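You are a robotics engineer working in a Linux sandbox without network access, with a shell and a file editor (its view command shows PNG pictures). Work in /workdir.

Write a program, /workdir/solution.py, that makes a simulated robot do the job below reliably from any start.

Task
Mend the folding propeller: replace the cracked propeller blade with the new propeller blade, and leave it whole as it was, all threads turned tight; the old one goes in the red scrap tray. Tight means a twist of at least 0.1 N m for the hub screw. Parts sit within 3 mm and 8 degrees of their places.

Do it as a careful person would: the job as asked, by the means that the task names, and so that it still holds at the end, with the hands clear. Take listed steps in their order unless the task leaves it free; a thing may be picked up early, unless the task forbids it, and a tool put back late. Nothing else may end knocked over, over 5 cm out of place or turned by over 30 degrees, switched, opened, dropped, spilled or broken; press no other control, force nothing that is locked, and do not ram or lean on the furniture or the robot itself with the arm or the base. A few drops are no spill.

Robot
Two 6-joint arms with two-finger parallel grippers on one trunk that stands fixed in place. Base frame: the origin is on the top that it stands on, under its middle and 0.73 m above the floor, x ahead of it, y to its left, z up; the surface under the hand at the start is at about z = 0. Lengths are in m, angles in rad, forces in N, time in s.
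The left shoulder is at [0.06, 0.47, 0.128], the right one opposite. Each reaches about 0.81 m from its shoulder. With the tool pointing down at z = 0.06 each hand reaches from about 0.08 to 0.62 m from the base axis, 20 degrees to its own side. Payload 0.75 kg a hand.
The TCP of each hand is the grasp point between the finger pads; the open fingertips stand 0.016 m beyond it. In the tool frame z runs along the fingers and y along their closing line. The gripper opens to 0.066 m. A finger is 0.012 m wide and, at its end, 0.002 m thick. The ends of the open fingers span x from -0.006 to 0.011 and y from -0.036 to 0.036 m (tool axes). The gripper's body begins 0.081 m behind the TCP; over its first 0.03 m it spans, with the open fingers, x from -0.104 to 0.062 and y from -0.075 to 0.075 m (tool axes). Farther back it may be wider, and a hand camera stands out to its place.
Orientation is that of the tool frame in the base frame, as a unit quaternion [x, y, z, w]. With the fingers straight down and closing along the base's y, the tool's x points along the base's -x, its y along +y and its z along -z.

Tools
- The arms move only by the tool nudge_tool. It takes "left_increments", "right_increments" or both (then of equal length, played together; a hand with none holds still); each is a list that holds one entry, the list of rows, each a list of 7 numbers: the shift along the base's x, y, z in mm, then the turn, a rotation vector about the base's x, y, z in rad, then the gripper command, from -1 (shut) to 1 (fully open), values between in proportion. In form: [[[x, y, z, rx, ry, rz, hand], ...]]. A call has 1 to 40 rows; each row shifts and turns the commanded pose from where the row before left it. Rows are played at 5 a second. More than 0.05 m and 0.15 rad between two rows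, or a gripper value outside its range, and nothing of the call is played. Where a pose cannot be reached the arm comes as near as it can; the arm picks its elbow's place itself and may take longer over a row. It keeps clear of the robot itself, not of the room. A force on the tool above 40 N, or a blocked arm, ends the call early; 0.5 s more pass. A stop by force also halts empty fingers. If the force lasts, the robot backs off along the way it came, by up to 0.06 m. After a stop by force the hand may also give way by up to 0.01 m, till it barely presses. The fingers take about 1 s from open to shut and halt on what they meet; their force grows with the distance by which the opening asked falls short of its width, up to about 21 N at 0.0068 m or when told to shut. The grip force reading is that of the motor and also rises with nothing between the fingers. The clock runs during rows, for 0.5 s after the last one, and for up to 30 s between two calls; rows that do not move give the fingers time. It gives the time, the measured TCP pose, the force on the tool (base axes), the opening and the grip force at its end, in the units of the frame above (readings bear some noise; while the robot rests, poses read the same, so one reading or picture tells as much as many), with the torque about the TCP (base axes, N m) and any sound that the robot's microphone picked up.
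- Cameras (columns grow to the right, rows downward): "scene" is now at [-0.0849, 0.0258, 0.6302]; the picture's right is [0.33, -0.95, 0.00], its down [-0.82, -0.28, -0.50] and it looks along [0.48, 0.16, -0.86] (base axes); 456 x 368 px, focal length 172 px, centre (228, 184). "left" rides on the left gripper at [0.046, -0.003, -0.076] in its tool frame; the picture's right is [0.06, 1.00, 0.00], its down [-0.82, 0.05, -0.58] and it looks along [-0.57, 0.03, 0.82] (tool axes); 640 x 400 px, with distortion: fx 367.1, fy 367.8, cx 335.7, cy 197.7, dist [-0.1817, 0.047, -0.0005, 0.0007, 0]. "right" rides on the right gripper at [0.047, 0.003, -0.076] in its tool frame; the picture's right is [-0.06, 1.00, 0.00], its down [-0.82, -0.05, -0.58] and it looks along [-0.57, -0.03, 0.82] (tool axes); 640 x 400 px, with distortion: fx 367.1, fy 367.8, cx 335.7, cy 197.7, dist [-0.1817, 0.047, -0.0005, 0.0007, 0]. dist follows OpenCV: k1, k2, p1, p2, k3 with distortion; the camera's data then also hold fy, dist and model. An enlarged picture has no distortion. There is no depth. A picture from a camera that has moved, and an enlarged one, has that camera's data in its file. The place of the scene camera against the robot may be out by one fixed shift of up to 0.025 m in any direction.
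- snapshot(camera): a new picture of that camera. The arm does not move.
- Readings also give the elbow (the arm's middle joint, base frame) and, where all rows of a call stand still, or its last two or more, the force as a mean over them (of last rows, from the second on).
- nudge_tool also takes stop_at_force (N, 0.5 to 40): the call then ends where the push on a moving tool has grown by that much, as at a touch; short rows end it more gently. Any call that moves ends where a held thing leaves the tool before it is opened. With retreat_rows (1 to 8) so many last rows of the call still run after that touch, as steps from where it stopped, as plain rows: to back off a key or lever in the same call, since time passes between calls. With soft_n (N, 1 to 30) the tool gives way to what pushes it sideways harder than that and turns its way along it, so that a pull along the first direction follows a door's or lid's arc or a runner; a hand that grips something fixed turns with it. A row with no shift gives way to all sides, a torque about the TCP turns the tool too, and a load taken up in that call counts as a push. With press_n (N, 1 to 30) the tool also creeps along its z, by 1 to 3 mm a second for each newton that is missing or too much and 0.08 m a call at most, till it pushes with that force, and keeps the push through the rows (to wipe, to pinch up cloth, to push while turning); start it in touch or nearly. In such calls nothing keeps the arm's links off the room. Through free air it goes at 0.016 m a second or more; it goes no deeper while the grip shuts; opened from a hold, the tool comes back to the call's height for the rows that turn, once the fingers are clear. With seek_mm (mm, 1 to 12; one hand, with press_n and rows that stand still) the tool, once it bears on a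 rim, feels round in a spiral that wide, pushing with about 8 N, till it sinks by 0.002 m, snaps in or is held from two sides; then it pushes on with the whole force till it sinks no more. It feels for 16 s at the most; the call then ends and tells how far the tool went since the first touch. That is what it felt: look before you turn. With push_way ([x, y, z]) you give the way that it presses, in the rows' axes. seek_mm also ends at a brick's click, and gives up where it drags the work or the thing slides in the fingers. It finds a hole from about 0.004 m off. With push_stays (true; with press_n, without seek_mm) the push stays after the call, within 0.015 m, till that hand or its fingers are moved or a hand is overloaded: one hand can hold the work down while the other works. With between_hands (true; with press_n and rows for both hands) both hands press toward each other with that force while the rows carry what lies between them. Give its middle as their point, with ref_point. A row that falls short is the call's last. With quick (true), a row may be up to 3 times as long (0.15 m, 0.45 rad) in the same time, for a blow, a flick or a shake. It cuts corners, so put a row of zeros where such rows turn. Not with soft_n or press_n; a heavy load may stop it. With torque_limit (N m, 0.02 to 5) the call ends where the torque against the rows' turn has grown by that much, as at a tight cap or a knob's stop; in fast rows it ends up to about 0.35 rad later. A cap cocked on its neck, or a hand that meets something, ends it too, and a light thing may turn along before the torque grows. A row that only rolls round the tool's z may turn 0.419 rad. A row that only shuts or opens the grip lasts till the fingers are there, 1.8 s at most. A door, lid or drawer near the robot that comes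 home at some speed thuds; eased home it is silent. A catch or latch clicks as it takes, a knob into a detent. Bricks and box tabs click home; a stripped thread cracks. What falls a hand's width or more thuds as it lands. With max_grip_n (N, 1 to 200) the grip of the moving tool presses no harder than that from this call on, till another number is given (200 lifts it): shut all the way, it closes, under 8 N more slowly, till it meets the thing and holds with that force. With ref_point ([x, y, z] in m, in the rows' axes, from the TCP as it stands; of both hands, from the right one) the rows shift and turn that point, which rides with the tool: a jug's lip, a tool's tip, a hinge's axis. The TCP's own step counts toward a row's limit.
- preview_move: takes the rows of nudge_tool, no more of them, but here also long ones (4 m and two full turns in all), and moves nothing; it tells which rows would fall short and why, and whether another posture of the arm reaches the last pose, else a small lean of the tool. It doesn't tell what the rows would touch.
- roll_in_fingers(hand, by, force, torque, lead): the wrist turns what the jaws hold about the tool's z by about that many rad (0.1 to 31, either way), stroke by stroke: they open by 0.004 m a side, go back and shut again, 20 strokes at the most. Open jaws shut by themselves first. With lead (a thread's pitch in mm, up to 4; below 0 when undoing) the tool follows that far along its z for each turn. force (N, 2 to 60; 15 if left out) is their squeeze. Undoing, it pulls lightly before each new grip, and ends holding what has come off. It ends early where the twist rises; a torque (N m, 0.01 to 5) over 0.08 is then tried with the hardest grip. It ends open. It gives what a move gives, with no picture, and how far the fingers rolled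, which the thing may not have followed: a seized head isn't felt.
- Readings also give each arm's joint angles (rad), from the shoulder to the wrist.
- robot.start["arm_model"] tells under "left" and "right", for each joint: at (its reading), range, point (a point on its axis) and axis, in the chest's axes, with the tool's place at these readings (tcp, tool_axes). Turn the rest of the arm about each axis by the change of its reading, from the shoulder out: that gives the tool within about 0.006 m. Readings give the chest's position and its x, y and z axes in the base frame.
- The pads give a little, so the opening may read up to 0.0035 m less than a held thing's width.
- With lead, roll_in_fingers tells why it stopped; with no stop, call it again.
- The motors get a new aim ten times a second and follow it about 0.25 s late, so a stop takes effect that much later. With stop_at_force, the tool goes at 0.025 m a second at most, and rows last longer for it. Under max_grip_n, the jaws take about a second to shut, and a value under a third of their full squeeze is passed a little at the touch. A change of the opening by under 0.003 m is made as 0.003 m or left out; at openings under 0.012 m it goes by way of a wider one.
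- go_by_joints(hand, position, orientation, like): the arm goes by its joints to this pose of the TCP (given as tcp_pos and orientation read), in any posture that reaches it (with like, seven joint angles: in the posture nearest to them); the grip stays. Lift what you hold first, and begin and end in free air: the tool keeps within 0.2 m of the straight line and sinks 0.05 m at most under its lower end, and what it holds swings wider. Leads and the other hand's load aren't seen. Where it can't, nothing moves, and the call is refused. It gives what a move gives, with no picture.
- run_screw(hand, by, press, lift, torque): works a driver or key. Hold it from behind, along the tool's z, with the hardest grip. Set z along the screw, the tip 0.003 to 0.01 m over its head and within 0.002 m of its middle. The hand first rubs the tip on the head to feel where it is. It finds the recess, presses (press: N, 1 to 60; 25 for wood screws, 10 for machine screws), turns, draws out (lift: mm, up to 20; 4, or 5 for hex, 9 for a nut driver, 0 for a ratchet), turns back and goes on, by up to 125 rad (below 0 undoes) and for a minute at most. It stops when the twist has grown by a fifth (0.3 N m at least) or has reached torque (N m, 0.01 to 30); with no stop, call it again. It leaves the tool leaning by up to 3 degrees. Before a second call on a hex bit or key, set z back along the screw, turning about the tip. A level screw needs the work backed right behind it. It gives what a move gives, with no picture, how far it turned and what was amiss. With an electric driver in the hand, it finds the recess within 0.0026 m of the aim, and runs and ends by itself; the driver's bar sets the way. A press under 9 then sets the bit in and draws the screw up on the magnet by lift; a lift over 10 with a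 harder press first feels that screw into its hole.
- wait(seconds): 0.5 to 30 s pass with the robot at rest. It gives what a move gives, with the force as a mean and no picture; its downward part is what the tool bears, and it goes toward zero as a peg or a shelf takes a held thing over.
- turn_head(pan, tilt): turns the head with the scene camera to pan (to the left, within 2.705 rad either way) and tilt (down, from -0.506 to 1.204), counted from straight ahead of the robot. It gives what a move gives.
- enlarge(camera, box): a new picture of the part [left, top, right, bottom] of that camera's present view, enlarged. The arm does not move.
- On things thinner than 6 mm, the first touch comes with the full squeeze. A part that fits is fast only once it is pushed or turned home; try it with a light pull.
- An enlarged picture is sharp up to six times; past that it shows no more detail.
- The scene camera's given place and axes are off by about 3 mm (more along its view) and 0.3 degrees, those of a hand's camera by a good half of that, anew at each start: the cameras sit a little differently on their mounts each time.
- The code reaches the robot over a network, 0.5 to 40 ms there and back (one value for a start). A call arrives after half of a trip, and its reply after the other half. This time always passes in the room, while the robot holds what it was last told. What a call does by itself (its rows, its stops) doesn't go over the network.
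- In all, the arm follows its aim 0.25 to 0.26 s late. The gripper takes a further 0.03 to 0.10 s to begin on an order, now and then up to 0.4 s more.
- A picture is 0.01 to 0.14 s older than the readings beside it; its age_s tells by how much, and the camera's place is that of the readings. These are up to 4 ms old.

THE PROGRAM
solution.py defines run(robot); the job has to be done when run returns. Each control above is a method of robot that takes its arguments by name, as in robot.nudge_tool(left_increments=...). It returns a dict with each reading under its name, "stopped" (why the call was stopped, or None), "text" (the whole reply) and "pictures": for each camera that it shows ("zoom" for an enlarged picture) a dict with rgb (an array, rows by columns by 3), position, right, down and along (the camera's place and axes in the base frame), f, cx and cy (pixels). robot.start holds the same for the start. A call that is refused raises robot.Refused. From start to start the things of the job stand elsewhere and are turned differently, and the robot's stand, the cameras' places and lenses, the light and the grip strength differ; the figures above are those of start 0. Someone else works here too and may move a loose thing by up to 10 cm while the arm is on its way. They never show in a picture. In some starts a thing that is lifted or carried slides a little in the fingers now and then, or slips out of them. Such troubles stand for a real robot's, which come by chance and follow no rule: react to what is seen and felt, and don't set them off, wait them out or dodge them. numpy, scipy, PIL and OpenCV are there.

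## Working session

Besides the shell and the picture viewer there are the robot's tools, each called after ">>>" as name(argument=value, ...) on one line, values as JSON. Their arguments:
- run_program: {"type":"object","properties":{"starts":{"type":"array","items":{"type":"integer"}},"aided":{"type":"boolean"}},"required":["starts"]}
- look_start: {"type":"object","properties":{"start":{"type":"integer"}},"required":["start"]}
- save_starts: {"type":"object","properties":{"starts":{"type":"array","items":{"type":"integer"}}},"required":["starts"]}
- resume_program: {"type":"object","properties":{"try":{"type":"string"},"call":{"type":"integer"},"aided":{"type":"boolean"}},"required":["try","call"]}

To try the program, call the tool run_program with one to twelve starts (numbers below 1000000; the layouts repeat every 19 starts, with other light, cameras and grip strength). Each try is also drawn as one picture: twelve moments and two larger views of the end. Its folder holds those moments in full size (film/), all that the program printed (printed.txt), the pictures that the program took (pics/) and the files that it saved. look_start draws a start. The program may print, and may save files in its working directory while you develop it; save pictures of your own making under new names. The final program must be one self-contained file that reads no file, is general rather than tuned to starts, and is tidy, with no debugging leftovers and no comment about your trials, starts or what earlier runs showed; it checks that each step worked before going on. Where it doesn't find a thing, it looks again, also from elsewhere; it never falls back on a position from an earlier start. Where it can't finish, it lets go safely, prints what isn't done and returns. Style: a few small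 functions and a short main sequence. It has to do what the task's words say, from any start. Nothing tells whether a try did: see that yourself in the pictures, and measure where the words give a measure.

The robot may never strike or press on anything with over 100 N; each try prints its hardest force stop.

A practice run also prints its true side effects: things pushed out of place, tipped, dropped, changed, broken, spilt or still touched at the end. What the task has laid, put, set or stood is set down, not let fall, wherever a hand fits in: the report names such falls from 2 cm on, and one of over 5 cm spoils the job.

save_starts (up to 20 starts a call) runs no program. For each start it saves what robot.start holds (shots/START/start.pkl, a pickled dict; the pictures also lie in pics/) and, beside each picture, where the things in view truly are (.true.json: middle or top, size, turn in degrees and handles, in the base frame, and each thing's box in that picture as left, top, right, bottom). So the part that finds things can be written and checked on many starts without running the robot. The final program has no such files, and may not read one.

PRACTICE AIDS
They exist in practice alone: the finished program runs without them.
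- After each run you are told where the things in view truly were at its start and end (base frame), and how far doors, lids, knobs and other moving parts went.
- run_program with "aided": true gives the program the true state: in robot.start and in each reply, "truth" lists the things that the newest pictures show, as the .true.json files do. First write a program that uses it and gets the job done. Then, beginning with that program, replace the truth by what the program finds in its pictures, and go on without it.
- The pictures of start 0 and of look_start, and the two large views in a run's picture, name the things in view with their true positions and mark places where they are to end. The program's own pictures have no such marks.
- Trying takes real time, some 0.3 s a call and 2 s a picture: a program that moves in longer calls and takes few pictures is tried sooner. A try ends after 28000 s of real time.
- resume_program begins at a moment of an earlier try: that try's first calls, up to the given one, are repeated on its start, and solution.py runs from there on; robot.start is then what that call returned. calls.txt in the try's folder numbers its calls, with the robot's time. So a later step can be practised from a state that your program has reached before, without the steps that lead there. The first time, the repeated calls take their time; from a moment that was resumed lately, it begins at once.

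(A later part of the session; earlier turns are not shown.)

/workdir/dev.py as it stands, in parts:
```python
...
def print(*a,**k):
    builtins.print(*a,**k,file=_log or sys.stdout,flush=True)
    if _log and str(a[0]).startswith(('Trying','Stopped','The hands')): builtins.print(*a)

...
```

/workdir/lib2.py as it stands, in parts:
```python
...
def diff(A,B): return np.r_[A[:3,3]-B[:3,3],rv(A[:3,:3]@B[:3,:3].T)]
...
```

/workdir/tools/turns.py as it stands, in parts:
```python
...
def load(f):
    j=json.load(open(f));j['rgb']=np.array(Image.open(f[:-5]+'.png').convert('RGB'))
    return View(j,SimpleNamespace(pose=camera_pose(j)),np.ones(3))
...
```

```bash
cd /workdir && md5sum solution.py solution_final_124.py runs/124_start180/solution.py; head -12 tools/turns.py | cut -c1-200; tail -6 tools/turns.py | cut -c1-220; python3 - <<'EOF'
import cv2,numpy as np,glob
ims=[]
for s in range(169,181):
    f=sorted(glob.glob('/workdir/runs/124_start%d/film/11_*.png'%s))[0];i=cv2.imread(f);h,w=i.shape[:2]
    i=cv2.resize(i[int(h*.33):int(h*.68),int(w*.25):int(w*.78)],(480,256),interpolation=cv2.INTER_CUBIC);cv2.putText(i,str(s),(4,22),0,.8,(0,255,255),2);ims.append(i)
cv2.imwrite('/tmp/h.png',np.vstack([np.hstack(ims[k:k+4]) for k in (0,4,8)]))
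EOF
```

```text
a7838f75da26ec3a627eb1da51692181  solution.py
a7838f75da26ec3a627eb1da51692181  solution_final_124.py
a7838f75da26ec3a627eb1da51692181  runs/124_start180/solution.py
import sys,json,glob,os
sys.path.insert(0,'/workdir')
from solution_final_111 import *
from PIL import Image
HUB={145:(305,-50),146:(355,-100),147:(355,-100),148:(305,-100),149:(355,-50),150:(305,-100),151:(305,-100),152:(305,0),153:(355,-50),154:(355,-50),155:(255,-50),156:(355,-150)}
def load(f):
    j=json.load(open(f));j['rgb']=np.array(Image.open(f[:-5]+'.png').convert('RGB'))
    return View(j,SimpleNamespace(pose=camera_pose(j)),np.ones(3))
def head(v,c,span,step,zs):
    o=np.arange(-span,span+.01,step);eye=v.eye.pose[:3,3];best=(0,)
    for dz in zs:
        m=c+(c-eye)*dz/(c-eye)[2];P=grid(m[0]+o,m[1]+o,[m[2]]);L=head_likeness(v,P)
        last=None;rows=[]
        for f in g:
            L,last,a,w=measure(f,np.r_[hub[0],hub[1]+18*side,83.],last);rows.append((int(os.path.basename(f).split('_')[0]),float(L),float(a),float(w)))
        res[f'{side},{way}']=rows
    json.dump(res,open(f'/workdir/chk/turns_{run_id}_{s}.json','w'))
    print(s,{k:len(r) for k,r in res.items()},flush=True)
```

View /tmp/h.png

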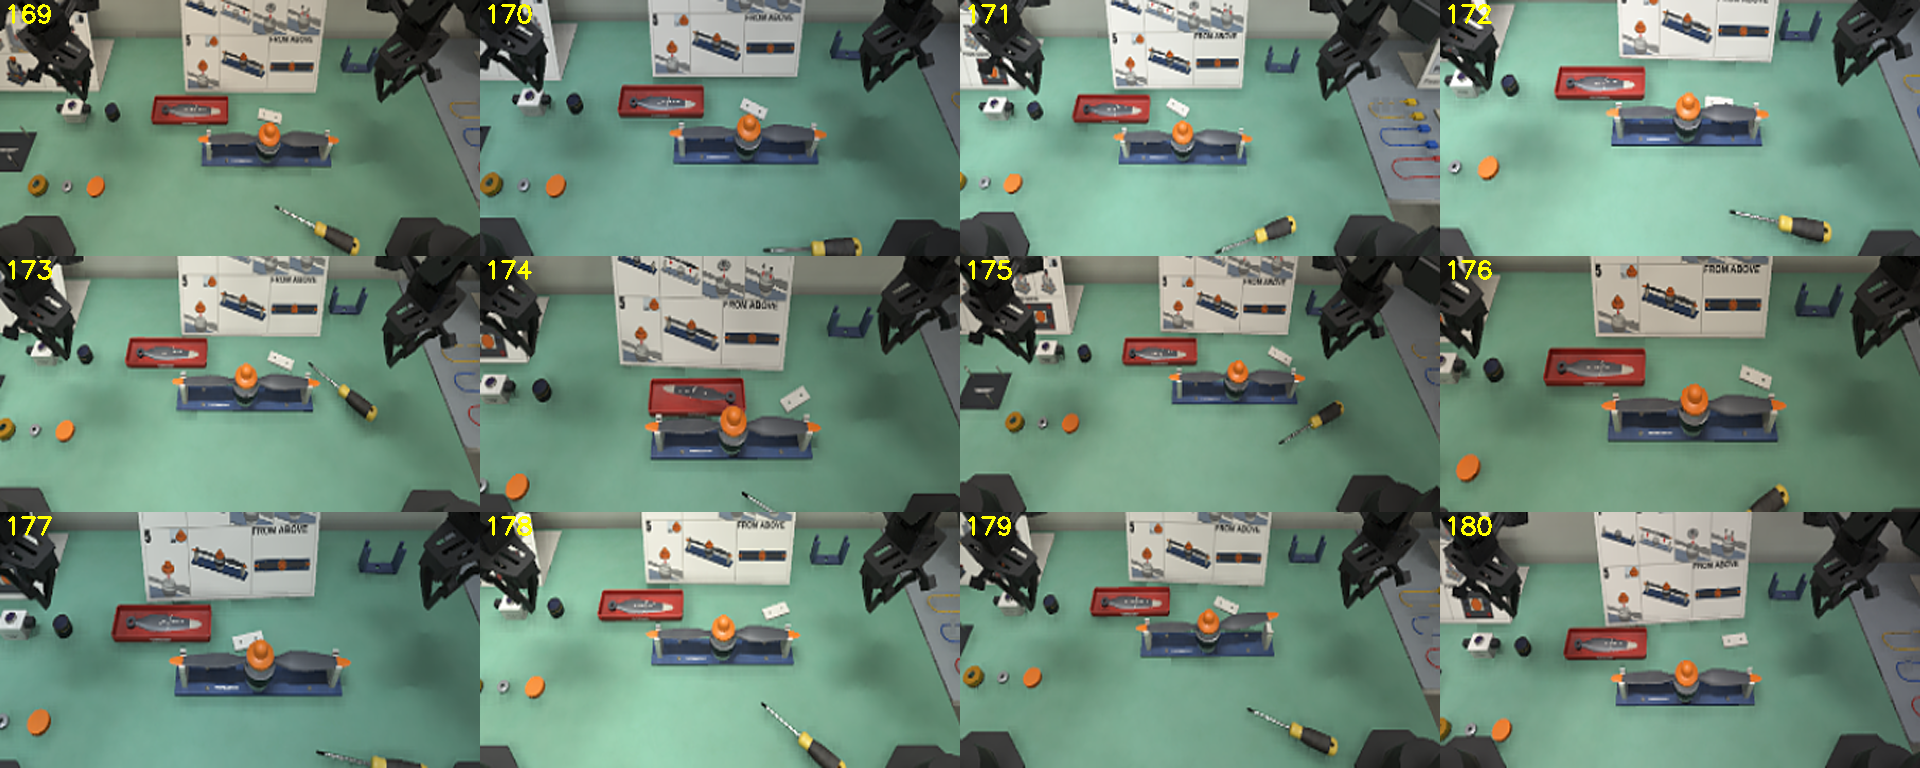

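```bash
cd /workdir && sed -n 12,60p tools/turns.py | cut -c1-220; ls chk | head -30; grep -n "^def tighten" -B2 -A32 job.py | grep -v '#D$' | head -60; nproc
```

```text
        m=c+(c-eye)*dz/(c-eye)[2];P=grid(m[0]+o,m[1]+o,[m[2]]);L=head_likeness(v,P)
        if L.max()>best[0]: best=(L.max(),P[L.argmax()])
    return best
def measure(f,c,last):
    v=load(f);L=0
    if last is not None:
        L,p=head(v,last,3,.3,(0,))
    if L<.45:
        L,p=head(v,c,14,.4,(-6,0,6))
    L,p=head(v,p,.45,.15,(-3,-1.5,0,1.5,3))
    a,b=v.circles(p,(3.1,3.7),120)[0]
    w=np.tanh(np.abs(a-b)/.25)@np.exp(4j*np.arange(120)*np.pi/60)
    return L,p,np.degrees(np.angle(w)/4),abs(w)/120
run_id=sys.argv[1]
for s in map(int,sys.argv[2:]):
    fs=sorted(glob.glob(f'/workdir/runs/{run_id}_start{s}/pics/*_zoom.json'),key=lambda f:int(os.path.basename(f).split('_')[0]))
    hub=np.array(HUB[s]);groups={}
    for f in fs:
        j=json.load(open(f));p=np.array(j['position'])*1e3;d=p[:2]-hub
        n=int(os.path.basename(f).split('_')[0])
        if 1005<j['f']<1170 and 150<p[2]<180 and 44<abs(d[1])<80 and abs(d[0])<45:
            side=int(np.sign(d[1]));ph=0
            if (side,0) in groups and ((side,1) in groups or n-int(os.path.basename(groups[side,0][-1]).split('_')[0])>150): ph=1
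            groups.setdefault((side,ph),[]).append(f)
    res={}
    for (side,way),g in groups.items():
        last=None;rows=[]
        for f in g:
            L,last,a,w=measure(f,np.r_[hub[0],hub[1]+18*side,83.],last);rows.append((int(os.path.basename(f).split('_')[0]),float(L),float(a),float(w)))
        res[f'{side},{way}']=rows
    json.dump(res,open(f'/workdir/chk/turns_{run_id}_{s}.json','w'))
    print(s,{k:len(r) for k,r in res.items()},flush=True)
m.png
t_a.txt
t_b.txt
turns_111_145.json
turns_111_146.json
turns_111_147.json
turns_111_148.json
turns_111_149.json
turns_111_150.json
turns_111_151.json
turns_111_152.json
turns_111_153.json
turns_111_154.json
turns_111_155.json
turns_111_156.json
811-
812-
813:def tighten(bench, screw):
814-    """Runs a screw down and on past its seat, until the fingers slip round it however hard they bear on the plate."""
815-    stalls = slips = 0
816-    reach_screw(bench, screw, 1)
817-    for _ in range(100):
818-        press = (screw.out < .45 or stalls > 0) * min(3 + 2 * stalls, 7)
819-        held, followed = stroke(bench, screw, 1, press)
820-        stalls, slips = (0, 0) if followed or screw.out > 2.5 else (stalls + 1, slips + (held and press > 0))
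821-        if slips >= (4 if screw.out < -PAST_SEAT else 7):
822-            return
823-        if stalls > 11:
824-            raise Mishap('the fingers get no hold of a hub screw')
825-    raise Failure('a hub screw does not go in')
826-
827-
828-# ---------------------------------------------------------------- the steps
829-
830-def remove_cap(bench, cap):
831-    if cap.parent:
832-        put_aside(bench, cap)
833-
834-
835-def remove_plate(bench, plate):
836-    if plate.parent is bench.jig:
837-        for screw in bench.screws:
838-            undo(bench, screw)
839-    if plate.parent:
840-        put_aside(bench, plate)
841-
842-
843-def in_tray(bench):
844-    place, score = find([bench.head.look(bench.tray.pose[:3, 3], 320)], SCRAP_MARKS, bench.tray.pose[:3, 3], 110)
--
882-
883-
884:def tighten_screws(bench, _):
885-    for screw in bench.screws:
886-        tighten(bench, screw)
887-
888-
889-def fit_cap(bench, cap):
890-    fetch(bench, cap)
891-    mount(bench, cap, entry=10, catch=8.5, push=14, attempts=2)
892-
893-
894-def recover(bench, thing):
895-    """Takes the hands out of the way and finds the thing again, unless it is still held."""
896-    for arm in bench.arms:
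897-        arm.take(bench.robot.wait(seconds=1))
898-    if thing.parent in bench.arms and not bench.holder(thing):
899-        thing.put(inv(bench.jig.pose) @ thing.pose, np.zeros(6), bench.jig)
900-    park(*bench.arms)
901-    if not bench.holder(thing) and not (thing is bench.old and in_tray(bench)):
902-        bench.right.opening, thing.fallen = FULL_OPEN, thing.fallen or bool(thing.parent)
903-        search(bench, thing)
904-        if thing is bench.plate and all(screw.out > THREAD - .1 for screw in bench.screws):
905-            orient_plate(bench)
906-
2
```

```bash
cd /workdir && python3 - <<'EOF'
s=open('tools/turns.py').read()
s=s.replace("def load(f):","HUB.update({169:(305,-100),170:(305,-100),171:(305,0),172:(355,-50),173:(355,-50),174:(255,-50),175:(355,-150),176:(305,-50),177:(305,-50),178:(355,-50),179:(355,-50),180:(255,-50)})\ndef load(f):")
open('tools/turns.py','w').write(s)
EOF
export OMP_NUM_THREADS=1 OPENBLAS_NUM_THREADS=1
(timeout 420 python3 tools/turns.py 124 169 170 171 172 173 174 > /tmp/ta.txt 2>&1 &) ; timeout 420 python3 tools/turns.py 124 175 176 177 178 179 180 > /tmp/tb.txt 2>&1; for i in $(seq 40); do pgrep -f tools/turns.py >/dev/null || break; sleep 3; done; cat /tmp/ta.txt /tmp/tb.txt
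python3 - <<'EOF'
import json,glob,numpy as np
for f in sorted(glob.glob('/workdir/chk/turns_124_*.json')):
    r=json.load(open(f));out=[]
    for side in('-1','1'):
        for way in '01':
            a=np.array([x[2] for x in r.get(side+','+way,[])])
            d=np.diff(a)
            if side=='-1' and f.endswith(('169.json',)): print(side,way,np.round(d%90).astype(int))
            out.append(len(a))
    print(f[-8:-5],out)
EOF
```

```text
169 {'-1,0': 39, '1,0': 46, '-1,1': 41, '1,1': 53}
170 {'-1,0': 40, '1,0': 46, '-1,1': 41, '1,1': 49}
171 {'-1,0': 39, '1,0': 52, '-1,1': 44, '1,1': 57}
172 {'-1,0': 39, '1,0': 49, '-1,1': 43, '1,1': 50}
173 {'-1,0': 39, '1,0': 45, '-1,1': 42, '1,1': 48}
174 {'-1,0': 39, '1,0': 52, '-1,1': 43, '1,1': 57}
175 {'-1,0': 41, '1,0': 39, '-1,1': 44, '1,1': 43}
176 {'-1,0': 39, '1,0': 48, '-1,1': 44, '1,1': 50}
177 {'-1,0': 39, '1,0': 51, '-1,1': 43, '1,1': 54}
178 {'-1,0': 39, '1,0': 41, '-1,1': 43, '1,1': 45}
179 {'-1,0': 39, '1,0': 40, '-1,1': 46, '1,1': 46}
180 {'-1,0': 38, '1,0': 56, '-1,1': 42, '1,1': 57}
-1 0 [67 61 61 60 64 60 63 61 60 62 62 59 61 62 58 61 61 61 63 59 59 63 59 57
 59 64 57 62 61 60 61 61 60 63 62 59 67 66]
-1 1 [24 29 27 27 30 28 28 26 30 26 26 31 30 27 31 28 25 32 28 26 31 26 25 28
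 31 28 25 29 28 29 30 27 27 30 28 54 87 80 82 88]
169 [39, 41, 46, 53]
170 [40, 41, 46, 49]
171 [39, 44, 52, 57]
172 [39, 43, 49, 50]
173 [39, 42, 45, 48]
174 [39, 43, 52, 57]
175 [41, 44, 39, 43]
176 [39, 44, 48, 50]
177 [39, 43, 51, 54]
178 [39, 43, 41, 45]
179 [39, 46, 40, 46]
180 [38, 42, 56, 57]
```

```bash
cd /workdir && python3 - <<'EOF'
import json,glob,numpy as np
for run in('111','124'):
  for f in sorted(glob.glob('/workdir/chk/turns_%s_*.json'%run)):
    r=json.load(open(f));s=''
    for side in('-1','1'):
        a=np.array([x[2] for x in r.get(side+',1',[])]);d=(-np.diff(a)+15)%90-15
        u=np.array([x[2] for x in r.get(side+',0',[])]);du=(np.diff(u)+15)%90-15
        s+=' | out %.2f in %.2f last %s'%(du.sum()/360,d.sum()/360,np.round(d[-6:]).astype(int))
    print(run,f[-8:-5],s)
EOF
```

```text
111 145  | out 6.18 in 6.24 last [62 50  4  7  2  2] | out 6.27 in 6.22 last [52 48  1 11  9  3]
111 146  | out 6.42 in 6.15 last [61 45  2  0 14  5] | out 6.39 in 6.16 last [43  7  3 -1  4  1]
111 147  | out 6.51 in 6.33 last [ 0 35  5  6  3  2] | out 6.40 in 6.18 last [-1 34  6  5  4  2]
111 148  | out 6.45 in 6.29 last [ 1 62 15  8  6  0] | out 6.38 in 6.27 last [58 44  4 10  3  4]
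111 149  | out 6.46 in 6.28 last [-1 33  0  1 12  3] | out 6.40 in 6.06 last [15  7  5  2  1  3]
111 150  | out 6.47 in 6.31 last [ 6 42  8 10  0  6] | out 6.46 in 6.31 last [ 4 24  2  7  6  3]
111 151  | out 6.48 in 6.28 last [61 49 15  4 14  4] | out 6.40 in 6.29 last [6 9 1 0 1 0]
111 152  | out 6.50 in 6.24 last [ 7 28  5  2  3  2] | out 6.44 in 6.46 last [15  0 -1  1  0  1]
111 153  | out 6.40 in 6.30 last [26  2  1  2  8 -2] | out 6.34 in 6.53 last [14 -2  8  0  9  2]
111 154  | out 6.48 in 6.24 last [32 33  7 10 -1  0] | out 6.44 in 6.34 last [ 7  6 -1  1  1  0]
111 155  | out 6.48 in 6.30 last [61 45  1  0 18  6] | out 6.46 in 6.37 last [ 7  9 -1  1 -2  0]
111 156  | out 6.12 in 6.29 last [55 -1  2 -3 20 -1] | out 6.39 in 6.18 last [-2 -1  7 -1  2 -1]
124 169  | out 6.46 in 6.19 last [62 36  3 10  8  2] | out 6.37 in 6.17 last [ 0 15  0  2  4  7]
124 170  | out 6.46 in 6.14 last [69 33 12  4  4  3] | out 6.41 in 6.11 last [-1  1  1  2  0  1]
124 171  | out 6.41 in 6.14 last [ 0  1 -1  0  3  1] | out 6.43 in 6.23 last [ 1  0  1 -1  0  0]
124 172  | out 6.39 in 6.26 last [25 46  4  4  7  3] | out 5.05 in 6.36 last [ 0 34  1  0  7  0]
124 173  | out 6.51 in 6.24 last [27 43  0  2  1  2] | out 6.39 in 6.20 last [42  7  1  1 10  0]
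124 174  | out 6.48 in 6.21 last [ 2 19  6  5  2  3] | out 6.40 in 6.16 last [1 2 0 2 1 1]
124 175  | out 6.41 in 6.24 last [ 0 37  0  3  6  4] | out 6.41 in 6.24 last [18  0  4  3 -2  0]
124 176  | out 6.50 in 6.48 last [54 27  1  5  5  1] | out 6.45 in 6.16 last [ 0  2 -1  4  4  0]
124 177  | out 6.49 in 6.27 last [ 0 21 -1  8 10  0] | out 6.39 in 6.67 last [46  8  3  7 -1 -1]
124 178  | out 6.46 in 6.28 last [54 22  4  1  6  1] | out 6.39 in 6.30 last [60 56  5  6  4  2]
124 179  | out 6.48 in 5.71 last [ 0  0 -1 -1  0 -2] | out 6.44 in 6.23 last [26 -8  1 -1 -1 12]
124 180  | out 6.37 in 6.24 last [-1 47 12  1  7  3] | out 6.42 in 6.33 last [21  8 13  7  0  7]
```

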